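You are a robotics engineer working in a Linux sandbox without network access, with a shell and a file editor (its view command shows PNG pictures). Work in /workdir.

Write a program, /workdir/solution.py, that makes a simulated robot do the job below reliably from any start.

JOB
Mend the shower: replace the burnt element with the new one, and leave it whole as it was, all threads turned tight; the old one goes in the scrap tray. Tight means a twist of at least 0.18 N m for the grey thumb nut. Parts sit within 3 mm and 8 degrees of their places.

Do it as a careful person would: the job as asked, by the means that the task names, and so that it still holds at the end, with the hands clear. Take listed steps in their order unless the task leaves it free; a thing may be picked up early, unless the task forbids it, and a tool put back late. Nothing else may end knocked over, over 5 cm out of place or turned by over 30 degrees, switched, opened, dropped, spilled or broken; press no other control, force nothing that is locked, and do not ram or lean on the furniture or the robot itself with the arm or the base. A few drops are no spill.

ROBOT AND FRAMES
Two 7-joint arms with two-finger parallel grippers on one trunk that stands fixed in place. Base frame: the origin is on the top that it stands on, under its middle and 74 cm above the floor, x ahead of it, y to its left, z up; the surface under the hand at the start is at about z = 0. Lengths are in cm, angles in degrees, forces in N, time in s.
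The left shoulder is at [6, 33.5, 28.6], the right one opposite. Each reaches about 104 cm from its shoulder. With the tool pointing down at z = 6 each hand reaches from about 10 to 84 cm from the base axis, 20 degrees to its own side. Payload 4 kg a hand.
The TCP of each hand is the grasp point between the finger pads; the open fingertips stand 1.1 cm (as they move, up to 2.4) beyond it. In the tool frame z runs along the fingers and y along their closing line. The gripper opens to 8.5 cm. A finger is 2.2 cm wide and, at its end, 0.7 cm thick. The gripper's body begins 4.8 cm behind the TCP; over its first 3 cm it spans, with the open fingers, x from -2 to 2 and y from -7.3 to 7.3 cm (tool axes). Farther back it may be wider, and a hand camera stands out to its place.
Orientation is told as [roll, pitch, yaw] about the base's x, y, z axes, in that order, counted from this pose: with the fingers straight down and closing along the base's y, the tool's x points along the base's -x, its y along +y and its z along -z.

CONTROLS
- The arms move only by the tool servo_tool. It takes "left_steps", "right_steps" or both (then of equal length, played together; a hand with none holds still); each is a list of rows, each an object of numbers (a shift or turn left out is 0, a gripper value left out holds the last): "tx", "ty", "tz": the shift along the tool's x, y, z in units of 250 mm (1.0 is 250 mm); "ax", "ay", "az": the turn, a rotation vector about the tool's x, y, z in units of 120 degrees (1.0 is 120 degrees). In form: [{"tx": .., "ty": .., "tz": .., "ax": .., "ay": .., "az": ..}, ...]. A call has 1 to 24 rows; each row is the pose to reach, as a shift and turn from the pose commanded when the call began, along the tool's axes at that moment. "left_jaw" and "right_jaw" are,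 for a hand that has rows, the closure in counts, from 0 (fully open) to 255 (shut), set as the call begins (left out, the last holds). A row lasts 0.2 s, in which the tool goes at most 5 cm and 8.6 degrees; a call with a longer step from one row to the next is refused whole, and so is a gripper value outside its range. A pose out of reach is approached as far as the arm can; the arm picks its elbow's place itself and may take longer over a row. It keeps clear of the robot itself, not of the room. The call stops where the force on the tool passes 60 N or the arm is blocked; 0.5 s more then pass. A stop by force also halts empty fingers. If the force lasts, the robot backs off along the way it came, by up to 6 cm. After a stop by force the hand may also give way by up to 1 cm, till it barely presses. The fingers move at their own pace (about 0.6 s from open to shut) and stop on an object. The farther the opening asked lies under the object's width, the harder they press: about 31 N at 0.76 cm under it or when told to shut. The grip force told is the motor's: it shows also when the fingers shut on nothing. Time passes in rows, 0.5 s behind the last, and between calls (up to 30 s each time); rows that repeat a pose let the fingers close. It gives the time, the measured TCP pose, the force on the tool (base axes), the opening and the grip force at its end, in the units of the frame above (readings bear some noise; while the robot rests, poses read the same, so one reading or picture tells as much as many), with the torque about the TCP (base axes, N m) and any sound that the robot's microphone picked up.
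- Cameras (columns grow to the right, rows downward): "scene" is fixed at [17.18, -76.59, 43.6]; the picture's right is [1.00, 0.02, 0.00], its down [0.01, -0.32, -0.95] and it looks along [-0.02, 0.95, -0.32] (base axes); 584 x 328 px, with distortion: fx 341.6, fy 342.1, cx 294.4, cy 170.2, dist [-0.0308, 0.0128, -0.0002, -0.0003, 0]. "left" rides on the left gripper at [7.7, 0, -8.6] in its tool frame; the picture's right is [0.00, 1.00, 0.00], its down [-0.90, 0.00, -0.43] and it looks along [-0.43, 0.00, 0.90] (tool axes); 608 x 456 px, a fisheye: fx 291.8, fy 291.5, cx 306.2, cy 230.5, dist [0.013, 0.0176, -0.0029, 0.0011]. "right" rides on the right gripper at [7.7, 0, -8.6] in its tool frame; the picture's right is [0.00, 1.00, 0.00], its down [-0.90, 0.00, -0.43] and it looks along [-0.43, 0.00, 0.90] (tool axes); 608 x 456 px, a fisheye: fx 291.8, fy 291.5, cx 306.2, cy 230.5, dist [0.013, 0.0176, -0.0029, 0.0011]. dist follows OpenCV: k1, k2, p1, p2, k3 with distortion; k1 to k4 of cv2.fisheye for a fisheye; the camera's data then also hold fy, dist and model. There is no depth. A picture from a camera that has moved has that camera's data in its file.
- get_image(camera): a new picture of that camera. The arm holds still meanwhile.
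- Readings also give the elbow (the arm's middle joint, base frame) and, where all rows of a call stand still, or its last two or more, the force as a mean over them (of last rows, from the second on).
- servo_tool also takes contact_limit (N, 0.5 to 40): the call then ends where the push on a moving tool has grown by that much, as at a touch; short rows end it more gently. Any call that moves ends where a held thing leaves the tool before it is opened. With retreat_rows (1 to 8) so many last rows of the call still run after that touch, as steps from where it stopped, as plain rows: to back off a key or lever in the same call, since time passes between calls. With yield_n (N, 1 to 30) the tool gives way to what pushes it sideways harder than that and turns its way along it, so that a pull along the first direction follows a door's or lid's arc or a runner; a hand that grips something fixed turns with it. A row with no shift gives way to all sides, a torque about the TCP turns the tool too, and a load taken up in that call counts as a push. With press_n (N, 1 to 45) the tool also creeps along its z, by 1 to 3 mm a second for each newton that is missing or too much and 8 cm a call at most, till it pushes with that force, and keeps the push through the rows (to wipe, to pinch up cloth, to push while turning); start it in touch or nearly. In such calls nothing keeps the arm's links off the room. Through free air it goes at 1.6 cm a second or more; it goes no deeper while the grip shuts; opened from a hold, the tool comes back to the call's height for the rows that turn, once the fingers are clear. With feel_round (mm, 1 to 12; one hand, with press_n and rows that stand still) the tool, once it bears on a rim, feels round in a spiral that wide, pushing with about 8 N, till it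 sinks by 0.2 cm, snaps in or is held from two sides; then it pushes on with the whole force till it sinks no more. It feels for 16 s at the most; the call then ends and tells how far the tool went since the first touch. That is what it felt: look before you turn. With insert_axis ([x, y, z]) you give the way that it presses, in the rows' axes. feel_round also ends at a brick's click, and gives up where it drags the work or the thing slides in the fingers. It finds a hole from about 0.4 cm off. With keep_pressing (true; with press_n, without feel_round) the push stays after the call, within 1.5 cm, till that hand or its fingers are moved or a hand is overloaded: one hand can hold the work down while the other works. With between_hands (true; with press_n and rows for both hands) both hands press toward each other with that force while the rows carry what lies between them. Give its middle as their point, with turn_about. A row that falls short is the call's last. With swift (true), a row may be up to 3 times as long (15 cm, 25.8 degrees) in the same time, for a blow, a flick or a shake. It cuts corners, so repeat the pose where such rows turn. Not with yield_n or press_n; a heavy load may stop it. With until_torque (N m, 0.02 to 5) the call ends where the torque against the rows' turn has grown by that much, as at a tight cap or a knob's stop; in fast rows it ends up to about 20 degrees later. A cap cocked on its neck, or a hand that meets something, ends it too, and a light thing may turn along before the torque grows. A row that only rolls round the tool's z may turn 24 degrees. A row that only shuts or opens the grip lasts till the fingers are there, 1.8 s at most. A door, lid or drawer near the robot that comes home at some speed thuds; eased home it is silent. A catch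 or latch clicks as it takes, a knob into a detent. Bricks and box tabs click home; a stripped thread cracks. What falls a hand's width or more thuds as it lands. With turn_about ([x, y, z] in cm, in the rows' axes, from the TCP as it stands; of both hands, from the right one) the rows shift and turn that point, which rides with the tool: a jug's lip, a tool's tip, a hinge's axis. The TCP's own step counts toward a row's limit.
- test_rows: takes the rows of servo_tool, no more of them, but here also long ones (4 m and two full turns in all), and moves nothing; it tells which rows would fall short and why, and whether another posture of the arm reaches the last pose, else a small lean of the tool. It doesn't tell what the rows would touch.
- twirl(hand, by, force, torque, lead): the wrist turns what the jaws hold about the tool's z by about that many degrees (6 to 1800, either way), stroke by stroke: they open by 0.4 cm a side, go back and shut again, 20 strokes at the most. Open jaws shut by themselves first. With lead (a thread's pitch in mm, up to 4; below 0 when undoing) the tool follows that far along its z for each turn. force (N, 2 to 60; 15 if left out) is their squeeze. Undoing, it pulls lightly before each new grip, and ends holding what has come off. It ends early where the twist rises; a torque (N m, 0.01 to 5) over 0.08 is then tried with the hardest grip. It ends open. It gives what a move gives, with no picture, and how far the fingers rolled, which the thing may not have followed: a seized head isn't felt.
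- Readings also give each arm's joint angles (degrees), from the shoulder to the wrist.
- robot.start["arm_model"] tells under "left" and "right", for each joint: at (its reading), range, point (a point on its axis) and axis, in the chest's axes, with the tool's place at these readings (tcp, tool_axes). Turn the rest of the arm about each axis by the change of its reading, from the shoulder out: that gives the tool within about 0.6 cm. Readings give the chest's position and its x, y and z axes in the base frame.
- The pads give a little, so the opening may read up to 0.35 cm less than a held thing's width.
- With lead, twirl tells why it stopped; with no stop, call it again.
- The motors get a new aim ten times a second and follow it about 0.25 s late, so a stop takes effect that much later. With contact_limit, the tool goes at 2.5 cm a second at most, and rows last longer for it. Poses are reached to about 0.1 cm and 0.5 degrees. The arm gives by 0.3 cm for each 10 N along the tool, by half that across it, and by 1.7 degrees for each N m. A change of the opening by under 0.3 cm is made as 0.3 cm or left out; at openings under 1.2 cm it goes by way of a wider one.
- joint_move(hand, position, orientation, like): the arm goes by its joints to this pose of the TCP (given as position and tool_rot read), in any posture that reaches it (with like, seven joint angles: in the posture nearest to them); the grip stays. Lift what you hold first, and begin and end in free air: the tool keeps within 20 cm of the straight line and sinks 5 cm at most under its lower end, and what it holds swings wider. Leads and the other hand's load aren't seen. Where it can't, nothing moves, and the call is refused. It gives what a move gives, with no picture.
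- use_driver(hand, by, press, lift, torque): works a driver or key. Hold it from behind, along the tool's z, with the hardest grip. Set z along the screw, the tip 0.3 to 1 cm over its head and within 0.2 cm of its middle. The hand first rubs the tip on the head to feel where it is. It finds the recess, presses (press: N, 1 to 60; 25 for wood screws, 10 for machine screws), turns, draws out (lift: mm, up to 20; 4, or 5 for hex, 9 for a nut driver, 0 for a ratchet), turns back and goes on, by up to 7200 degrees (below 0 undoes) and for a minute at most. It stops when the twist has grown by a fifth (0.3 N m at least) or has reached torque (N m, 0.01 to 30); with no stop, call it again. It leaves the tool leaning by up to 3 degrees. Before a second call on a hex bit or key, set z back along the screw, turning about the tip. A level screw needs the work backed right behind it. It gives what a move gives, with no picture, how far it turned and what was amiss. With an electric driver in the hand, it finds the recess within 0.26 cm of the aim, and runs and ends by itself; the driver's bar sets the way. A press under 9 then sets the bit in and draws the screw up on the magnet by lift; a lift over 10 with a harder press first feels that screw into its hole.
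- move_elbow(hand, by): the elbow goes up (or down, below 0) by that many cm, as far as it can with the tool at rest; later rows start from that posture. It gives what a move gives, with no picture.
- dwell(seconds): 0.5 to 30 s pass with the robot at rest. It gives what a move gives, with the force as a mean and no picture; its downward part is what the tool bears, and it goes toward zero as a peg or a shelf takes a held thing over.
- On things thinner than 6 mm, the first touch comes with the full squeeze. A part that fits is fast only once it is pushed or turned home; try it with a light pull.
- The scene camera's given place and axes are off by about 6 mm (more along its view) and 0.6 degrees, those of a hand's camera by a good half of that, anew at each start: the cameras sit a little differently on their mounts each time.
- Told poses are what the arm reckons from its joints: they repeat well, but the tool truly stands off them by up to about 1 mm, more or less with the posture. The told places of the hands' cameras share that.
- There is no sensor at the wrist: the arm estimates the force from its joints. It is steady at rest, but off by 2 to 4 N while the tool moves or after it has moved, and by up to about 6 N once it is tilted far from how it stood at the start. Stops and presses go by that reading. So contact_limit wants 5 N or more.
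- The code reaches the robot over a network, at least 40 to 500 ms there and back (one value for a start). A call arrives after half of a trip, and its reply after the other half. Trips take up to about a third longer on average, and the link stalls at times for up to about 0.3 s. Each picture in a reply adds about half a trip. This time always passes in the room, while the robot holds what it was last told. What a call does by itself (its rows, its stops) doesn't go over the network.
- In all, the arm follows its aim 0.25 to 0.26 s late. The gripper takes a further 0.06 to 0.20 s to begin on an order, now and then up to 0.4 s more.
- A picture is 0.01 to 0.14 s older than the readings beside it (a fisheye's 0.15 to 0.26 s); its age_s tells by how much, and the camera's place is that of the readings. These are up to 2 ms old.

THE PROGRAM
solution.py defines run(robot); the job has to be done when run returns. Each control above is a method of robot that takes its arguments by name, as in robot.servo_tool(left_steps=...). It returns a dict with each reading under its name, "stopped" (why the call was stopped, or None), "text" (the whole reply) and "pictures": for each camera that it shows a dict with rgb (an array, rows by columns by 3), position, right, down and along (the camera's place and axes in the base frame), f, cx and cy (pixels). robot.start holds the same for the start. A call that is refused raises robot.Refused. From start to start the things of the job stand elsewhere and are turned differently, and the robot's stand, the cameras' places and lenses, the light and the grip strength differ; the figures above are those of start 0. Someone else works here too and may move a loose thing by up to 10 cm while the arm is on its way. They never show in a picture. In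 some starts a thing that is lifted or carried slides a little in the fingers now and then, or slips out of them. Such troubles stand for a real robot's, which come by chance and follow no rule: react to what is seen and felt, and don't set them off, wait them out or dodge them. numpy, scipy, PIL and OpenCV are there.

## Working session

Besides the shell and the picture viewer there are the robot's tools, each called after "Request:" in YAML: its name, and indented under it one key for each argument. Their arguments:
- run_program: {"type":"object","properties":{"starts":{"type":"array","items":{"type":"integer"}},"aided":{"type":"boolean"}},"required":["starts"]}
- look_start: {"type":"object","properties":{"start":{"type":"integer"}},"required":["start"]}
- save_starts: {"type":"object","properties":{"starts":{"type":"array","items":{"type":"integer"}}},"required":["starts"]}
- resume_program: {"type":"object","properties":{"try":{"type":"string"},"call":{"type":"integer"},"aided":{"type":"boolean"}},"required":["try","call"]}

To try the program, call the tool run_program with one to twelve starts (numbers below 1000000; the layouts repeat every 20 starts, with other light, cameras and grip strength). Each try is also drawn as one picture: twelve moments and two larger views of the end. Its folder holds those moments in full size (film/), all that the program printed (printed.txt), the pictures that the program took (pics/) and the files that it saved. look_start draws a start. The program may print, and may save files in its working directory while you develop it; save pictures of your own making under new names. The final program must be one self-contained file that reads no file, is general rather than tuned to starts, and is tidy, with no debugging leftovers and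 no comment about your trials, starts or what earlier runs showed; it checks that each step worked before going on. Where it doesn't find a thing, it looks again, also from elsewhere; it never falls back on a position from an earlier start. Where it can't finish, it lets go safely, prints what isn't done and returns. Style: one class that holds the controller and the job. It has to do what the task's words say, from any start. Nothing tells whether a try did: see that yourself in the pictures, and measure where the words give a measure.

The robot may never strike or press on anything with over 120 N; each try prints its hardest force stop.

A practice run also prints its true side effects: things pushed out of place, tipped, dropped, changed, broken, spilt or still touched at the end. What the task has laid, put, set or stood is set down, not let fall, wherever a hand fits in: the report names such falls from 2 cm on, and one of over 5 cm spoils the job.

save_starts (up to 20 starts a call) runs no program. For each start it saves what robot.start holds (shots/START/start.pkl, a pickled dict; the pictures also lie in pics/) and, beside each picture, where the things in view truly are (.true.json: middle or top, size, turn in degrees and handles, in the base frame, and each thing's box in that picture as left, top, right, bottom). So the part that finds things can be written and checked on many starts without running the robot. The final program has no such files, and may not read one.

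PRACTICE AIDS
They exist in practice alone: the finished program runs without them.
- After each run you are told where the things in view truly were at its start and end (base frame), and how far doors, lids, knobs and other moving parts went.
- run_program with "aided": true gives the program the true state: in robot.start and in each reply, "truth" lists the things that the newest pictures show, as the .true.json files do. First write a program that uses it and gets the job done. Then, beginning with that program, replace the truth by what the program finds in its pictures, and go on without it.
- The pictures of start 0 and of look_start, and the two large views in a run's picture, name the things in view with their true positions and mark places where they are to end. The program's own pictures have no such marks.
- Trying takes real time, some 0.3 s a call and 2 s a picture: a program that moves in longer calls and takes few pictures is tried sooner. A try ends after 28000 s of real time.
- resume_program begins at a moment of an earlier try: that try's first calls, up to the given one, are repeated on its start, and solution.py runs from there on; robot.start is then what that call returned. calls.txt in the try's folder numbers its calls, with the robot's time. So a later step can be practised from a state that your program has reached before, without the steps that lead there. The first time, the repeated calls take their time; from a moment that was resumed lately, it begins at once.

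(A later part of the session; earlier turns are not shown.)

```bash
cd /workdir; ls; ls dev; ls runs | tail -30; wc -l dev/*.py; sed -n 1,330p dev/main.py
```

```text
dev
pics
runs
shots
solution.py
start0
base.py
build.sh
cal16.pkl
cal16t.pkl
calib0.py
calib1.py
cam.py
data.py
ev.sh
harness.py
inj1.py
kin.py
lastpics.py
layouts.py
main.py
main_v2.py
mk.sh
mkcal.py
mont.py
off.py
show.sh
tr.py
v1.py
021_start74
021_start75
021_start76
021_start77
021_start78
021_start79
021_start80
021_start81
022_start74
022_start75
022_start77
022_start78
022_start79
022_start80
022_start82
022_start83
022_start84
022_start85
023_start75
023_start77
023_start79
023_start82
023_start83
023_start84
023_start85
023_start86
023_start87
023_start88
023_start89
023_start90
    90 dev/base.py
    26 dev/calib0.py
    49 dev/calib1.py
    41 dev/cam.py
    11 dev/data.py
    79 dev/harness.py
    22 dev/inj1.py
    13 dev/kin.py
     5 dev/lastpics.py
    16 dev/layouts.py
  1097 dev/main.py
  1025 dev/main_v2.py
    10 dev/mkcal.py
    15 dev/mont.py
    36 dev/off.py
     8 dev/tr.py
   531 dev/v1.py
  3074 total
"""Mend the shower: take it apart, swap the burnt element for the new one and close it again.

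The right arm does the work and looks through its own camera. Lengths are in cm, angles in degrees.
"""
import heapq
from collections import namedtuple
from functools import partial
from itertools import product

import cv2
import numpy as np
from scipy.ndimage import binary_opening, distance_transform_edt, map_coordinates
from scipy.optimize import least_squares
from scipy.spatial.transform import Rotation

Pose = namedtuple('Pose', 'p R')
View = namedtuple('View', 'tool rgb clear')  # clear: the pixels that the hand and its load don't cover
Load = namedtuple('Load', 'part hold lean')  # hold: the part's pose in the tool frame
Block = namedtuple('Block', 'x y yaw half_u half_v radius bottom top')  # an upright box with rounded corners

# Every part is round, with its origin in the middle of its foot. colour, face: its colour as a whole and on top;
# profile: (radius, height) from foot to top; circles: radii of the edges on top; width: where it is gripped;
# grip: the TCP's height above its foot; seat, touch: its foot's height when fitted, and when it misses the rod.
Part = namedtuple('Part', 'name colour face profile circles width grip seat touch')
NUT = Part('thumb nut', 'grey', 'plain', ((1.7, 0), (1.7, 1.5), (1.4, 1.9)), (1.415,), 3.3, 2.6, 15.6, 16.8)
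ROSE = Part('rose', 'plain', 'white', ((6.3, 0), (6.0, 4.9), (1.6, 6.3)), (0.38, 1.55), 3.15, 7.45, 9.3, 12.1)
RING = Part('sealing ring', 'red', 'red', ((2.0, 0), (2.0, 1.0)), (1.12, 2.0), 4.0, 2.5, 12.8, 13.6)
CHAMBER = Part('chamber', 'blue', 'blue', ((2.7, 0), (2.7, 5.4), (1.2, 6.2)), (0.38, 0.88), 5.35, 5.2, 7.4, 11.6)
OLD = Part('burnt element', 'dark', 'dark', ((1.9, 0), (1.9, 4.4)), (0.5, 1.92), 3.75, 4.8, 7.8, 16.8)
NEW = OLD._replace(name='new element', colour='plain', face='white')

SHOWER = ((4.5, 0), (6.3, 3.5), (6.0, 9.2))  # profile of the closed shower, from SHOWER_FOOT up
SHOWER_FOOT, ROSE_FACE, ROD_TIP, OVER_ROD, PITCH_MM = 5.0, 14.2, 16.8, 23.5, 1.25
JET_RINGS = np.array([2.277, 3.143, 4.008, 4.874])  # the rose's jets lie on these circles
BOARD, TRAY, TRAY_FLOOR = (15.0, 17.0, 1.5), (13.0, 10.0, 3.0), 0.4
UNKNOWN_HEIGHT = 30.0  # taken for whatever else stands on the table

UPPER_ARM, FOREARM, HAND = 42.08, 31.43, 30.95
MAST = [Block(0, 0, 0, 0, 0, 5.0, 0, 8), Block(-1.5, 0, 0, 8.8, 2.9, 0, 7.5, 10.6), Block(-3, 0, 0, 2, 0, 2.2, 0, 60)]
PLAY = 1.8  # the open fingers stand this much wider than a part
TIP_BACK, TIP_OVER = -30, 60  # a part gripped at the one lean and set down at the other makes a quarter turn
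STATIONS = (((24, -2, 0), (32, -30, 180), (28, 18, 210)), ((42, 4, 200), (42, -24, 150), (22, 30, 260)))  # x, y, yaw

UP = np.array([0.0, 0.0, 1.0])
DOWN = np.diag([-1.0, 1.0, -1.0])


def turn(axes, degrees):
    return Rotation.from_euler(axes, degrees, degrees=True).as_matrix()


def pointing(yaw, lean=0.0):
    """Axes of a tool that points down; a positive lean raises its camera."""
    return turn('yz', [lean, yaw]) @ DOWN


def compose(a, b):
    return Pose(a.p + a.R @ b.p, a.R @ b.R)


def inverse(pose):
    return Pose(-pose.R.T @ pose.p, pose.R.T)


def shifted(pose, by):
    return Pose(pose.p + by, pose.R)


def drawn_back(pose, distance):
    return shifted(pose, -distance * pose.R[:, 2])


def standing(xy, z=0.0, yaw=0.0):
    return Pose(np.array([xy[0], xy[1], z], float), turn('z', yaw))


def placed(pose, points):
    return pose.p + points @ pose.R.T


def wrap(degrees, period=360.0):
    return (degrees + period / 2) % period - period / 2


def yaw_of(R):
    return np.degrees(np.arctan2(-R[0, 1], R[1, 1]))


def bearing(vector):
    return np.degrees(np.arctan2(vector[1], vector[0]))


def ramp(values, zero, one):
    return np.clip((values - zero) / (one - zero), 0, 1)


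def circle(count):
    angles = np.arange(count) * 2 * np.pi / count
    return np.stack([np.cos(angles), np.sin(angles), np.zeros(count)], 1)


def grid(xs, ys):
    return np.stack(np.meshgrid(xs, ys, indexing='ij'), -1).reshape(-1, 2)


def patch(half, step):
    ticks = np.arange(-half, half + step / 2, step)
    return grid(ticks, ticks)


def lathe(profile):
    return np.concatenate([radius * circle(16) + z * UP for radius, z in profile])


def cuboid(size):
    return np.array([(x, y, z) for x in (-0.5, 0.5) for y in (-0.5, 0.5) for z in (0, 1)]) * size


def height(part):
    return part.profile[-1][1]


def middle(part, pose):
    return pose.p + height(part) / 2 * pose.R[:, 2]


def upright(pose):
    return pose.R[2, 2] > 0.7


def tip_reach(gap):
    """How far the fingertips stand beyond the TCP at this opening."""
    return np.sqrt(5.75 ** 2 - (gap / 2 - 0.55) ** 2) - 3.3


def fingertips(gap):
    return np.array([(x, y * gap / 2, tip_reach(gap)) for x in (1.1, -1.1) for y in (-1, 1)])


def hand_balls(gap):
    """Centres and radii of balls that cover the hand and its camera, in the tool frame."""
    side = [(gap / 2 + 0.3, tip_reach(gap) - 0.9, 1.0), (gap / 2 + 0.7, -0.8, 1.3), (gap / 2 + 1.4, -3.2, 1.7),
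            (5.2, -6.4, 2.1), (2.5, -6.6, 2.1)]
    body = [(0, -11.5, 4.0), (7.9, -9.8, 2.6), (-3.5, -11, 2.3), (0, -16, 4.6), (4.5, -17, 4.0), (0, -23, 4.8), (0, -31, 6.0)]
    balls = np.array([(0, s * y, z, r) for y, z, r in side for s in (-1, 1)] + [(x, 0, z, r) for x, z, r in body])
    return balls[:, :3], balls[:, 3]


def beside(points, blocks):
    """Level distance of each point from each block, negative within its outline."""
    x, y, yaw, half_u, half_v, radius = np.array(blocks, float).T[:6]
    along = (points[:, :1] - x + 1j * (points[:, 1:2] - y)) * np.exp(-1j * np.radians(yaw))
    return box_distance(abs(along.real) - half_u, abs(along.imag) - half_v) - radius


def box_distance(a, b):
    return np.hypot(np.maximum(a, 0), np.maximum(b, 0)) + np.minimum(np.maximum(a, b), 0)


def read(image, pixels):
    """Values of a float image at these pixels; 0.5 outside it."""
    lookup = pixels.reshape(len(pixels), -1, 2).astype(np.float32)
    values = cv2.remap(image, lookup, None, cv2.INTER_LINEAR, borderValue=(0.5, 0.5, 0.5))
    return values.reshape(*pixels.shape[:-1], *image.shape[2:])


def dark_dots(rgb):
    """Pixel positions of small round dark spots on a light ground."""
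    grey = rgb.mean(2)
    depth = cv2.GaussianBlur(grey, (0, 0), 3.0) - cv2.GaussianBlur(grey, (0, 0), 1.2)
    peaks = (depth == cv2.dilate(depth, np.ones((5, 5), np.uint8))) & (depth > 4) & (cv2.blur(grey, (9, 9)) > 80)
    v, u = np.array(np.nonzero(peaks[1:-1, 1:-1])) + 1
    uu = 2 * depth[v, u] - depth[v, u + 1] - depth[v, u - 1] + 1e-6
    vv = 2 * depth[v, u] - depth[v + 1, u] - depth[v - 1, u] + 1e-6
    uv = (depth[v + 1, u + 1] + depth[v - 1, u - 1] - depth[v + 1, u - 1] - depth[v - 1, u + 1]) / 4
    dots = np.stack([u + (depth[v, u + 1] - depth[v, u - 1]) / (2 * uu), v + (depth[v + 1, u] - depth[v - 1, u]) / (2 * vv)], 1)
    return dots[uu * vv - uv ** 2 > 0.2 * (uu + vv) ** 2]


class ShowerRepair:
    """The controller and the job.

    A step raises InterruptedError when its part has left the fingers, and RuntimeError when it can't go on.
    """

    def __init__(self, robot):
        self.robot = robot
        self.state = robot.start
        chest = np.array(robot.start['chest position'])
        self.shoulders = {hand: chest + [*robot.start['arm_model'][hand]['point'][0][:2], 0] for hand in ('left', 'right')}
        camera = robot.start['pictures']['right']
        self.focal, self.centre = np.array([camera['f'], camera['fy']]), np.array([camera['cx'], camera['cy']])
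        self.distortion = [*camera['dist'][::-1], 1.0]
        axes = Rotation.from_matrix(np.array([camera['right'], camera['down'], camera['along']]).T).as_matrix()
        self.mount = compose(inverse(self.tool()), Pose(np.array(camera['position']), axes))
        self.rod = self.board = self.tray = self.contacts = None
        self.open_table = None  # for each cell of the table, its distance from anything unknown
        self.stack = [OLD, CHAMBER, RING, ROSE, NUT]  # what is on the rod
        self.places = {}  # poses of the loose parts
        self.unsure = {NEW}  # loose parts that have to be looked over before they are gripped
        self.dropped = {}  # where parts left the fingers
        self.spoilt = []  # spots at which a part could not be set down
        self.load = None
        self.sounds = ''
        self.chance = np.random.default_rng(0)  # varies a grip that has failed

    # The arm

    def call(self, control, **arguments):
        self.state = getattr(self.robot, control)(**arguments)
        self.sounds += str(self.state.get('heard', ''))
        stopped = self.state['stopped'] or ''
        if self.load and ('left the tool' in stopped or not self.grips(self.load.part)):
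            raise InterruptedError
        return stopped

    def grips(self, part):
        return abs(self.state['right_finger_gap'] - part.width) < 0.7

    def jaws(self, gap):
        self.call('servo_tool', right_steps=[{}], right_jaw=int(np.clip(round(255 * (1 - gap / 8.5)), 0, 255)))

    def release(self, play=PLAY):
        part, self.load = self.load.part, None
        self.jaws(part.width + play)

    def tool(self):
        return Pose(np.array(self.state['right_position']), turn('xyz', self.state['right_tool_rot']) @ DOWN)

    def posture(self, pose, hand='right'):
        """Joint angles that reach a pose with the elbow up."""
        side = 1 if hand == 'right' else -1
        wrist = pose.p - HAND * pose.R[:, 2] - self.shoulders[hand]
        elbow = np.arccos(np.clip((wrist @ wrist - UPPER_ARM ** 2 - FOREARM ** 2) / (2 * UPPER_ARM * FOREARM), -1, 1))
        lift = np.arctan2(np.hypot(*wrist[:2]), wrist[2]) - np.arctan2(FOREARM * np.sin(elbow), UPPER_ARM + FOREARM * np.cos(elbow))
        swing, lift, elbow = bearing(wrist), np.degrees(lift), np.degrees(elbow)
        rest = turn('yz', [lift + elbow, swing]).T @ pose.R @ turn('z', 180)
        twist, bend, roll = Rotation.from_matrix(rest).as_euler('ZYZ', degrees=True)
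        return np.array([side * swing, lift, 0.0, elbow, -side * twist, bend, -side * roll])

    def reaches(self, pose):
        elbow, twist, bend, roll = self.posture(pose)[3:]
        return 18 < elbow < 141 and abs(twist) < 80 and 15 < bend < 114 and abs(roll) < 150

    def rolled(self, point, roll=0.0, lean=0.0):
        """The tool at a point, with its last joint turned about this far from the middle of its range."""
        return Pose(np.array(point, float), pointing(bearing(self.shoulders['right'] - point) + roll, lean))

    def above(self, pose, z):
        """The pose at height z, drawn in toward the shoulder as far as the arm needs."""
        pose = shifted(pose, (z - pose.p[2]) * UP)
        inward = (self.shoulders['right'] - pose.p) * [1, 1, 0]
        for _ in range(30):
            if self.posture(pose)[3] < 22:
                pose = shifted(pose, inward / np.linalg.norm(inward))
        return pose

    def path(self, start, goal, step=3.5):
        """Poses along a straight line, turning the way that the wrist has room for."""
        first, last = self.posture(start), self.posture(goal)
        roll = self.state['right_joint angles'][6] if np.allclose(start.R, self.tool().R, atol=0.05) else first[6]
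        expected = last[0] - first[0] + wrap(roll + last[6] - first[6]) - roll
        spin = expected + wrap(yaw_of(goal.R) - yaw_of(start.R) - expected)
        lean = Rotation.from_matrix(start.R.T @ turn('z', -spin) @ goal.R).as_rotvec()
        rows = max(np.linalg.norm(goal.p - start.p) / step, (abs(spin) + np.degrees(np.linalg.norm(lean))) / 7.5, 1)
        paces = np.ones(int(np.ceil(rows)))
        if step > 1:
            paces = np.r_[0.5, paces[1:], 0.5]
        return [Pose(start.p + share * (goal.p - start.p),
                     turn('z', share * spin) @ start.R @ Rotation.from_rotvec(share * lean).as_matrix())
                for share in np.cumsum(paces) / paces.sum()]

    def near(self, pose, distance, angle):
        miss = compose(inverse(self.tool()), pose)
        return np.linalg.norm(miss.p) < distance and np.degrees(Rotation.from_matrix(miss.R).magnitude()) < angle

    def row(self, pose):
        step = compose(inverse(self.tool()), pose)
        values = [*step.p / 25, *Rotation.from_matrix(step.R).as_rotvec(degrees=True) / 120]
        return dict(zip(('tx', 'ty', 'tz', 'ax', 'ay', 'az'), map(float, values)))

    def passable(self, stops):
        """Whether the robot itself finds that its arm gets to these poses, one after the other."""
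        poses = [self.tool()]
        for stop in stops:
            leg = self.path(poses[-1], stop)
            poses += leg[11:-1:12] + leg[-1:]
        return 'fall short' not in self.robot.test_rows(right_steps=[self.row(pose) for pose in poses[1:]])['text']

    def follow(self, poses, **options):
        """Servo through poses; tells whether the tool was stopped on the way."""
        for chunk in np.array_split(np.arange(len(poses)), -(-len(poses) // 22)):
            if self.call('servo_tool', right_steps=[self.row(poses[index]) for index in chunk], **options):
                return True
            if not self.near(poses[chunk[-1]], 1.0, 1.0):
                break
        return False

    def move(self, goal, step=3.5):
        start = self.tool()
        for attempt in range(4):
            if attempt > 1:
                self.call('move_elbow', hand='right', by=25)
            if self.follow(self.path(self.tool(), goal, step)):
                raise RuntimeError('the arm was stopped: ' + self.state['stopped'])
            if self.near(goal, 0.6, 3.0):
                return
        self.follow(self.path(self.tool(), start, step))
        raise RuntimeError('the arm does not reach a pose that it needs')

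    def settle(self, goal):
        for _ in range(4):
            self.move(goal, step=1.5)
            if np.linalg.norm((self.tool().p - goal.p)[:2]) < 0.04:
                return

    def lower(self, depth, force, step=0.3):
        """Go down by depth at most; tells whether the tool met something with this force."""
        return self.follow(self.path(self.tool(), shifted(self.tool(), -depth * UP), step), contact_limit=force)

    def rise(self, z):
        if self.tool().p[2] < z - 0.3:
            self.move(self.above(self.tool(), z))

    def swing(self, hand, goal):
        self.call('joint_move', hand=hand, position=goal.p.tolist(), like=self.posture(goal, hand).tolist(),
                  orientation=Rotation.from_matrix(goal.R @ DOWN).as_euler('xyz', degrees=True).tolist())

    # The room
```

```bash
cd /workdir; sed -n 330,720p dev/main.py
```

```text
    def supports(self):
        """Level surfaces above the table on which a part can lie."""
        blocks = [Block(*self.board.p[:2], yaw_of(self.board.R), BOARD[0] / 2, BOARD[1] / 2, 0, 0, BOARD[2]),
                  Block(*self.tray.p[:2], yaw_of(self.tray.R), TRAY[0] / 2, TRAY[1] / 2, 0, 0, TRAY_FLOOR)]
        return blocks + [Block(*self.rod, 0, 0, 0, 6.3, 0, ROSE_FACE if ROSE in self.stack else ROSE.seat)]

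    def ground(self, spots):
        blocks = self.supports()
        return ((beside(spots, blocks) < 0) * [block.top for block in blocks]).max(1)

    def obstacles(self, but=None):
        blocks = MAST + self.supports()
        blocks += [Block(*self.shoulders[hand][:2], 0, 0, 0, 6.0, 0, top) for hand, top in (('left', 80), ('right', 45))]
        blocks += [Block(*self.rod, 0, 0, 0, 0.8, 0, ROD_TIP), Block(*self.rod, yaw_of(self.board.R), 9, 1.2, 0, 0, 8)]
        blocks += [Block(*self.rod, 0, 0, 0, min(part.width / 2, 2.7), 0, part.seat + height(part)) for part in self.stack]
        for u, v in ((1, 0), (-1, 0), (0, 1), (0, -1)):
            wall = placed(self.tray, np.array([u, v, 0]) * TRAY / 2)
            blocks.append(Block(*wall[:2], yaw_of(self.tray.R), abs(v) * TRAY[0] / 2, abs(u) * TRAY[1] / 2, 0.15, 0, TRAY[2]))
        for part, pose in self.places.items():
            if part is not but:
                centre, points = middle(part, pose), placed(pose, lathe(part.profile))
                blocks.append(Block(*centre[:2], 0, 0, 0, np.hypot(*(points - centre).T[:2]).max(), 0, points[:, 2].max()))
        return np.array(blocks, float)

    def beside_unknown(self, points):
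        return map_coordinates(self.open_table, (points[:, :2] + [0, 70]).T, order=1, mode='nearest')

    def distance(self, points, blocks):
        """Distance of each point from the nearest block or unknown thing."""
        z = points[:, 2:]
        known = box_distance(beside(points, blocks), np.maximum(z - blocks[:, 7], blocks[:, 6] - z)).min(1)
        return np.minimum(known, box_distance(self.beside_unknown(points), z[:, 0] - UNKNOWN_HEIGHT))

    def clearance(self, poses, gap, blocks):
        centres, radii = hand_balls(gap)
        return min((self.distance(placed(pose, centres), blocks) - radii).min() for pose in poses)

    def choose(self, options, gap, but=None):
        """Of options (cost, pose, ...), the best by its cost, by the room that the hand has and by the way there."""
        blocks = self.obstacles(but)
        queue = sorted((option[0], index, 'room') for index, option in enumerate(options))
        while queue:
            cost, index, to_check = heapq.heappop(queue)
            goal, *way = (drawn_back(options[index][1], distance) for distance in (0, 4, 8, 12))
            if not to_check:
                return options[index]
            if to_check == 'route':
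                heapq.heappush(queue, (cost + 8 * (not self.route(way[-1], goal)), index, ''))
            elif all(map(self.reaches, [goal] + way)) and self.clearance(way, gap, blocks) > -0.5:
                room = self.clearance([goal] + way, gap, blocks)
                cost += abs(self.posture(goal)[6]) / 200 + max(3 - room, 0) + 2 * max(1 - room, 0)
                heapq.heappush(queue, (cost, index, 'route'))
        raise RuntimeError('a place is out of reach')

    def hop(self, start, goal):
        """Stops between two poses, at the lowest height at which hand and load pass everything."""
        blocks, gap = self.obstacles(), self.state['right_finger_gap']
        wanted = min(2.0, self.clearance([self.above(pose, 40) for pose in (start, goal)], gap, blocks))
        for z in np.arange(min(start.p[2], goal.p[2]), 40):
            way = [self.above(pose, max(z, pose.p[2])) for pose in (start, goal)]
            poses = way[:1] + self.path(*way, step=2.0)
            room = self.clearance(poses, gap, blocks[blocks[:, 7] < 40])
            if self.load:
                shape = placed(self.load.hold, lathe(self.load.part.profile))
                room = min(room, self.distance(np.concatenate([placed(pose, shape) for pose in poses]), blocks).min())
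            if room >= wanted:
                break
        return [stop for stop, end in zip(way, (start, goal)) if z > end.p[2] + 0.3] + [goal]

    def route(self, goal, *beyond):
        """Stops on a way that the arm can go: straight, or with the hand's turn made over the shower; else None."""
        if abs(wrap(self.posture(self.tool())[6] - self.state['right_joint angles'][6])) > 15:  # the elbow has strayed
            self.call('move_elbow', hand='right', by=25)
        start = self.tool()
        hubs = [self.rolled([*self.rod, 30], np.clip(self.posture(pose)[6], -140, 140)) for pose in (start, goal)]
        for via in ([], hubs):
            stops = [stop for leg in zip([start] + via, via + [goal]) for stop in self.hop(*leg)]
            if self.passable([*stops, *beyond]):
                return stops
        return None

    def travel(self, goal):
        for stop in self.route(goal) or self.hop(self.tool(), goal):
            self.move(stop)

    # The camera

    def look(self):
        self.call('dwell', seconds=0.5)
        rgb = self.robot.get_image(camera='right')['pictures']['right']['rgb'].astype(np.float32)
        view = View(self.tool(), rgb, np.zeros(rgb.shape[:2], bool))
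        tips = self.project(view, placed(view.tool, fingertips(self.state['right_finger_gap'])))
        v, u = np.indices(view.clear.shape)
        between_fingers = (u > tips[2, 0] + 3) & (u < tips[3, 0] - 3) & (v < self.centre[1] + 0.5 * self.focal[1])
        in_lens = np.hypot(u - self.centre[0], v - self.centre[1]) < 1.14 * self.focal[0]
        clear = in_lens & (between_fingers | (v < tips[0, 1] - 4))
        if self.load:
            clear &= ~self.covered(view, placed(self.held(), lathe(self.load.part.profile)))
        return view._replace(clear=clear)

    def project(self, view, points):
        camera = compose(view.tool, self.mount)
        seen = (points - camera.p) @ camera.R
        off_axis = np.hypot(seen[..., 0], seen[..., 1]) + 1e-9
        angle = np.arctan2(off_axis, seen[..., 2])
        return seen[..., :2] * (angle * np.polyval(self.distortion, angle ** 2) / off_axis)[..., None] * self.focal + self.centre

    def on_level(self, camera, pixels, z):
        """Where the rays through these pixels meet the level z."""
        flat = (pixels - self.centre) / self.focal
        bent, angles = np.hypot(*flat.T) + 1e-9, np.linspace(0, 1.5, 300)
        angle = np.interp(bent, angles * np.polyval(self.distortion, angles ** 2), angles)
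        rays = np.column_stack([flat * (np.sin(angle) / bent)[:, None], np.cos(angle)]) @ camera.R.T
        return camera.p[:2] + rays[:, :2] * (z - camera.p[2]) / rays[:, 2:]

    def covered(self, view, body):
        """The pixels that a convex body covers."""
        outline = cv2.convexHull(self.project(view, body).astype(np.int32))
        return cv2.fillConvexPoly(np.zeros(view.clear.shape, np.uint8), outline, 1) > 0

    def colour_map(self, view, colour):
        """How well each pixel fits a colour, from 0 to 1, judged against the green table; 0.5 where it is hidden."""
        light = np.log(cv2.GaussianBlur(view.rgb, (0, 0), 0.8) + 8)
        tint = light[..., ::2] - light[..., 1:2]
        green = view.clear & (tint.mean(2) < -0.1) & (tint.max(2) < 0.02)
        usual = np.median(tint[green], 0)
        red, blue = np.moveaxis((tint - usual) / -usual.mean() - 1, 2, 0)  # -1 on the table, 0 on anything white
        bright = light[..., 1] - np.median(light[..., 1][green])
        table = ramp(np.maximum(red, blue), -0.15, -0.45)
        wood = ramp(np.minimum(red, -blue - 0.6), 0.2, 0.5)
        if self.board:
            wood *= self.covered(view, placed(self.board, cuboid(np.add(BOARD, [2, 2, 0]))))
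        plain = (1 - table) * (1 - wood)
        vivid = np.maximum(ramp(blue - red, 1.5, 2.5), ramp(red, 2.5, 3.5))
        maps = {'table': table, 'wood': wood + plain / 2, 'plain': plain, 'red': ramp(red, 2.5, 3.5), 'blue': vivid,
                'white': (1 - vivid) * ramp(bright, -0.1, 0.15), 'dark': (1 - table) * ramp(bright, -0.1, -0.4),
                'grey': plain * ramp(bright, 0.35, 0.1) * ramp(np.hypot(red, blue), 2.0, 1.2)}
        return np.where(view.clear, maps[colour], 0.5).astype(np.float32)

    def outline_score(self, view, colours, bodies, margin):
        """For each convex body, how much better the colour fits just inside its outline than just outside."""
        ways = circle(24)[:, :2]
        corners = self.project(view, bodies)
        centres = corners.mean(1, keepdims=True)
        extent = ((corners - centres) @ ways.T).max(1)
        reach = (extent[:, None] / np.maximum(ways @ ways.T, 1e-3)).min(2)
        rings = np.array([0.65, 1 - margin, 1 + margin, 1.25])
        values = read(colours, centres[:, None] + (rings[:, None] * reach[:, None])[..., None] * ways)
        return values.mean(2) @ [0.5, 0.5, -0.5, -0.5]

    def search(self, views, colour, shape, spots, level, axes=(np.eye(3),)):
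        """The score and pose of a shape that rests at one of the spots, turned as one of the axes, or nearly so.

        level gives the height of the ground at spots. The two views that show the shape best count.
        """
        maps = [self.colour_map(view, colour) for view in views]
        size = np.ptp(shape[:, 0])
        for margin, step, angle in ((0.15, size / 12, 5.0), (0.08, size / 40, 2.0), (0.05, 0, 0)):
            found = []
            for R in axes:
                body = shape @ R.T
                origins = np.column_stack([spots, level(spots)]) - [*body.mean(0)[:2], body[:, 2].min()]
                scores = [self.outline_score(view, colours, origins[:, None] + body, margin) for view, colours in zip(views, maps)]
                scores = np.sort(scores, 0)[-2:].mean(0)
                found.append((scores.max(), spots[scores.argmax()], Pose(origins[scores.argmax()], R)))
            score, spot, pose = max(found, key=lambda entry: entry[0])
            spots = spot + step * patch(3, 1)
            axes = [turn('z', k * angle) @ pose.R for k in (range(-2, 3) if len(axes) > 1 else [0])]
        return score, pose

    def free_spots(self, part, centre=None, reach=None):
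        """Spots at which a part could be lying: on the whole table, or within reach of a centre."""
        step = part.profile[0][0] / 2
        spots = grid(np.arange(-6, 68, step), np.arange(-62, 62, step)) if centre is None else centre[:2] + patch(reach, step)
        points = np.column_stack([spots, self.ground(spots) + 1])
        blocks = self.obstacles(part)
        taken = (beside(points, blocks) < 0.3) & (blocks[:, 6] < points[:, 2:]) & (blocks[:, 7] > points[:, 2:])
        return spots[~taken.any(1)]

    def on_face(self, view, part, pose, points):
        """Colours at points that are given from the middle of a part's top face."""
        return read(np.sqrt(view.rgb), self.project(view, placed(pose, points + height(part) * UP)))

    def face_scores(self, view, part, pose, shifts, width):
        """For each shift of a part, how sharply the edges of its top face show where they should."""
        edges = np.array([[(radius + side * width) * circle(48) for radius in part.circles] for side in (-1, 1)])
        colours = self.on_face(view, part, pose, (shifts @ pose.R)[:, None, None, None] + edges)
        return np.sqrt(np.linalg.norm(colours[:, 0] - colours[:, 1], axis=-1)).mean((1, 2))

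    def fit_face(self, view, part, pose, plane=np.eye(3)[:2], reach=0.7):
        """The score and pose of a part, shifted within a plane to where its top face is seen."""
        for half, step, width in ((reach, 0.07, 0.08), (0.08, 0.016, 0.05)):
            shifts = patch(half, step) @ plane
            scores = self.face_scores(view, part, pose, shifts, width)
            pose = shifted(pose, shifts[scores.argmax()])
        return scores.max(), pose

    def shows_hole(self, view, part, pose):
        inner, outer = self.on_face(view, part, pose, np.array([0.17 * circle(12), 0.68 * circle(12)])).mean(2)
        return np.percentile(inner, 70) < 0.8 * np.percentile(outer, 20)

    def tabs(self, view, pose):
        """The pose of an element, turned to point at one of the three brass tabs on its top; None if they don't show."""
        red, _, blue = self.on_face(view, NEW, pose, np.array([radius * circle(360) for radius in (1.15, 1.3, 1.45)])).T
        yellow = (red - blue).mean(1) / 25
        sides = [np.roll(yellow, way * 8) - np.roll(yellow, way * 17) for way in (-1, 1)]
        scores = np.sqrt(np.maximum(sides, 0)).mean(0).reshape(3, 120)
        yaw = scores.sum(0).argmax()
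        return Pose(pose.p, pose.R @ turn('z', wrap(yaw, 120))) if np.median(scores[:, yaw]) > 0.15 else None

    def sight(self, view, part, pose):
        """The exact pose of a standing part, if the view shows it close to this one."""
        score, pose = self.fit_face(view, part, pose)
        return pose if score > 0.95 and (part is RING or self.shows_hole(view, part, pose) != (part is NUT)) else None

    # Finding things

    def scan(self, stations):
        self.rise(38)
        views = []
        for x, y, yaw in stations:
            self.move(self.above(Pose(np.array([x, y, 0.0]), pointing(yaw)), 39))
            views.append(self.look())
        return views

    def survey(self):
        self.swing('left', Pose(self.shoulders['left'] + [11, 29, 11], pointing(180)))
        self.rise(38)
        self.swing('right', Pose(np.array([*STATIONS[0][0][:2], 39.0]), pointing(STATIONS[0][0][2])))
        views = []
        for stations in STATIONS:
            views += self.scan(stations)
            close = self.find_shower(views)
            if close and self.find_loose_things(views + close):
                return self.map_table(views + close)
        raise RuntimeError('the shower, the tray or the new element is not to be seen')

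    def find_shower(self, views):
        """Find the shower and look at it from all round; gives those views if they bear it out."""
        spots = grid(np.arange(8, 56, 1.5), np.arange(-40, 40, 1.5))
        score, shower = self.search(views, 'plain', lathe(SHOWER), spots, lambda at: np.full(len(at), SHOWER_FOOT))
        if score < 0.4:
            return None
        face, close = np.array([*shower.p[:2], ROSE_FACE]), []
        for roll, lean, *offset in ((120, 0, 5, 0, 13), (60, 0, 4, 5, 12), (0, 0, 7, 0, 13), (-60, 0, 4, -5, 12),
                                    (-120, 0, 3, 0, 9), (-60, -15, 2, 0, 11), (0, 12, 5, 0, 13), (0, 0, 0, 0, 7)):
            pose = self.rolled(face, roll, lean)
            pose = shifted(pose, -pose.R @ offset)
            if not close:
                self.move(self.above(pose, 38))
            self.move(pose)
            close.append(self.look())
        return close if self.calibrate(close, face[:2]) else None

    def calibrate(self, views, guess):
        """Fit the camera's mount and the rod's place to the circles of jets on the rose."""
        sightings = []
        for view in views:
            pixels = dark_dots(view.rgb)
            points = self.on_level(compose(view.tool, self.mount), pixels, ROSE_FACE)
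            near = np.linalg.norm(points - guess, axis=1) < 7
            misses = abs(np.linalg.norm(points[near] - guess - patch(2, 0.05)[:, None], axis=2)[..., None] - JET_RINGS)
            misses = misses[np.exp(-(misses.min(2) / 0.08) ** 2).sum(1).argmax()]
            jets = misses.min(1) < 0.17
            if jets.sum() > 30:
                sightings.append((view.tool, pixels[near][jets], JET_RINGS[misses.argmin(1)[jets]]))
        if len(sightings) < 5:
            return False

        def mount(x):
            return compose(self.mount, Pose(x[2:5], Rotation.from_rotvec(x[5:], degrees=True).as_matrix()))

        def errors(x):
            return np.concatenate([np.linalg.norm(self.on_level(compose(tool, mount(x)), pixels, ROSE_FACE) - x[:2], axis=1) - radii
                                   for tool, pixels, radii in sightings] + [0.05 * x[2:]])

        fit = least_squares(errors, np.r_[guess, np.zeros(6)], loss='soft_l1', f_scale=0.04)
        if np.median(abs(fit.fun)) > 0.05:
            return False
        self.rod, self.mount = fit.x[:2], mount(fit.x)
        return True

    def find_loose_things(self, views):
        """Find the shower's board, the tray and the new element."""
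        boards = [standing(self.rod, 0, yaw) for yaw in range(0, 180, 3)]
        bodies = np.array([placed(board, cuboid(BOARD)) for board in boards])
        self.board = boards[sum(self.outline_score(view, self.colour_map(view, 'wood'), bodies, 0.04) for view in views).argmax()]
        if not self.find_tray(views, grid(np.arange(0, 62, 2.0), np.arange(-56, 56, 2.0))):
            return False
        score, self.places[NEW] = self.search(views, NEW.colour, lathe(NEW.profile), self.free_spots(NEW), self.ground)
        return score > 0.45

    def find_tray(self, views, spots):
        spots = spots[np.linalg.norm(spots - self.rod, axis=1) > 12]
        turns = [turn('z', yaw) for yaw in range(0, 180, 15)]
        score, tray = self.search(views, 'plain', cuboid(TRAY), spots, lambda at: np.zeros(len(at)), turns)
        if score > 0.5:
            self.tray = tray
        return score > 0.5

    def map_table(self, views):
        """Whatever no view shows as bare table, and no known thing explains, counts as a tall obstacle."""
        cells = np.column_stack([grid(np.arange(80.0), np.arange(-70.0, 70)), np.zeros(80 * 140)])
        bare = np.max([read(self.colour_map(view, 'table'), self.project(view, cells)) for view in views], 0) > 0.6
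        known = beside(cells, self.obstacles()).min(1) < 2.5
        unknown = binary_opening((~bare & ~known & (cells[:, 0] > 8)).reshape(80, 140), np.ones((3, 3)))
        self.open_table = distance_transform_edt(~unknown) - distance_transform_edt(unknown) - 0.5

    def look_round(self, point):
        """Views of a point from three sides."""
        views = []
        for side in (-80, 0, 80):
            options = []
            for roll, lean, ahead, aside, back in product(range(-150, 151, 10), (0, 20, -20), (0, 6), (0, -7, 7), (14, 19, 24, 30)):
                cost = abs(roll - side) / 20 + abs(lean) / 10 + ahead / 6 + abs(aside) / 5 + back / 8
                pose = self.rolled(point, roll, lean)
                options.append((cost, shifted(pose, -pose.R @ [ahead, aside, back])))
            self.travel(self.choose(options, self.state['right_finger_gap'])[1])
            views.append(self.look())
        return views

    def seek(self, part):
        """Find out where a loose part is and which way up: first round its last place, then all over the table."""
        last = self.places.pop(part)
        shape, centre = lathe(part.profile), middle(part, last)
        for stations in (None, *STATIONS):
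            views = self.scan(stations) if stations else self.look_round(centre)
            spots = self.free_spots(part) if stations else self.free_spots(part, centre, 16)
            score, pose = self.search(views, part.colour, shape, spots, self.ground, [turn('z', yaw_of(last.R))])
            if score > 0.35:
                if stations or np.linalg.norm((pose.p - centre)[:2]) > 3:
                    views = self.look_round(middle(part, pose))
                pose = self.which_way_up(views, part, pose, last)
                if pose:
                    self.places[part] = pose
                    self.unsure.discard(part)
                    return
        raise RuntimeError('the %s is nowhere to be seen' % part.name)

    def which_way_up(self, views, part, rough, last):
        """The pose of a part that stands, stands on its head or lies near the rough pose; None if none fits."""
        shape, spots = lathe(part.profile), rough.p[:2] + patch(2.0, 0.5)
        on_end, pose = self.search(views, part.colour, shape, spots, self.ground, [rough.R])
        on_side, lying = self.search(views, part.colour, shape, spots, self.ground,
                                     [turn('yz', [90, yaw]) for yaw in range(0, 360, 20)])
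        faces = [(view, self.fit_face(view, part, pose, reach=1.0)[1]) for view in views]
        holed = [(view, face) for view, face in faces if self.shows_hole(view, part, face)]
        inverted = compose(pose, Pose(height(part) * UP, turn('x', 180)))
        if part is NUT and on_end > max(on_side - 0.05, 0.45):
            return inverted if sum(self.shows_hole(view, part, pose) for view in views) > 1 else pose
        if part is NEW and len(holed) > 1:
            return next(filter(None, (self.tabs(view, face) for view, face in holed)), inverted)
        if part in (ROSE, CHAMBER, OLD) and len(holed) > 1:
            return holed[0][1]
        if part is RING and on_end > max(on_side, 0.45):
            return pose
        if part is ROSE or on_side < 0.45:
            return None
        if part is not CHAMBER and lying.R[:, 2] @ last.R[:, 2] < 0:  # both ends look alike from above
            return compose(lying, Pose(height(part) * UP, turn('y', 180)))
        return lying

    def look_at_rod(self):
        self.travel(self.rolled([*self.rod, OVER_ROD]))
        return self.look()

    def standing_proud(self, part):
        """How far a part on the rod stands above its seat; None if it isn't there."""
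        view, lifts = self.look_at_rod(), np.arange(-0.4, 1.3, 0.04)
        scores = self.face_scores(view, part, standing(self.rod, part.seat), lifts[:, None] * UP, 0.09)
        near_half = circle(24)[circle(24) @ view.tool.R[:, 0] > 0]
        face = np.mean(part.circles) * near_half + [*self.rod, part.seat + height(part) + lifts[scores.argmax()]]
        there = scores.max() > 1.25 and read(self.colour_map(view, part.face), self.project(view, face)).mean() > 0.65
        return lifts[scores.argmax()] if there else None

    def find_contacts(self):
        """See how the three contacts in the bare seat are turned."""
        seat = self.tabs(self.look_at_rod(), standing(self.rod, CHAMBER.seat - height(NEW)))
        if not seat:
            raise RuntimeError('the contacts are not to be seen')
        self.contacts = yaw_of(seat.R)

    # Handling

    def held(self):
        return compose(self.tool(), self.load.hold)

    def take_hold(self, part, pose, lean=0.0):
        self.load = Load(part, compose(inverse(self.tool()), pose), lean)
```

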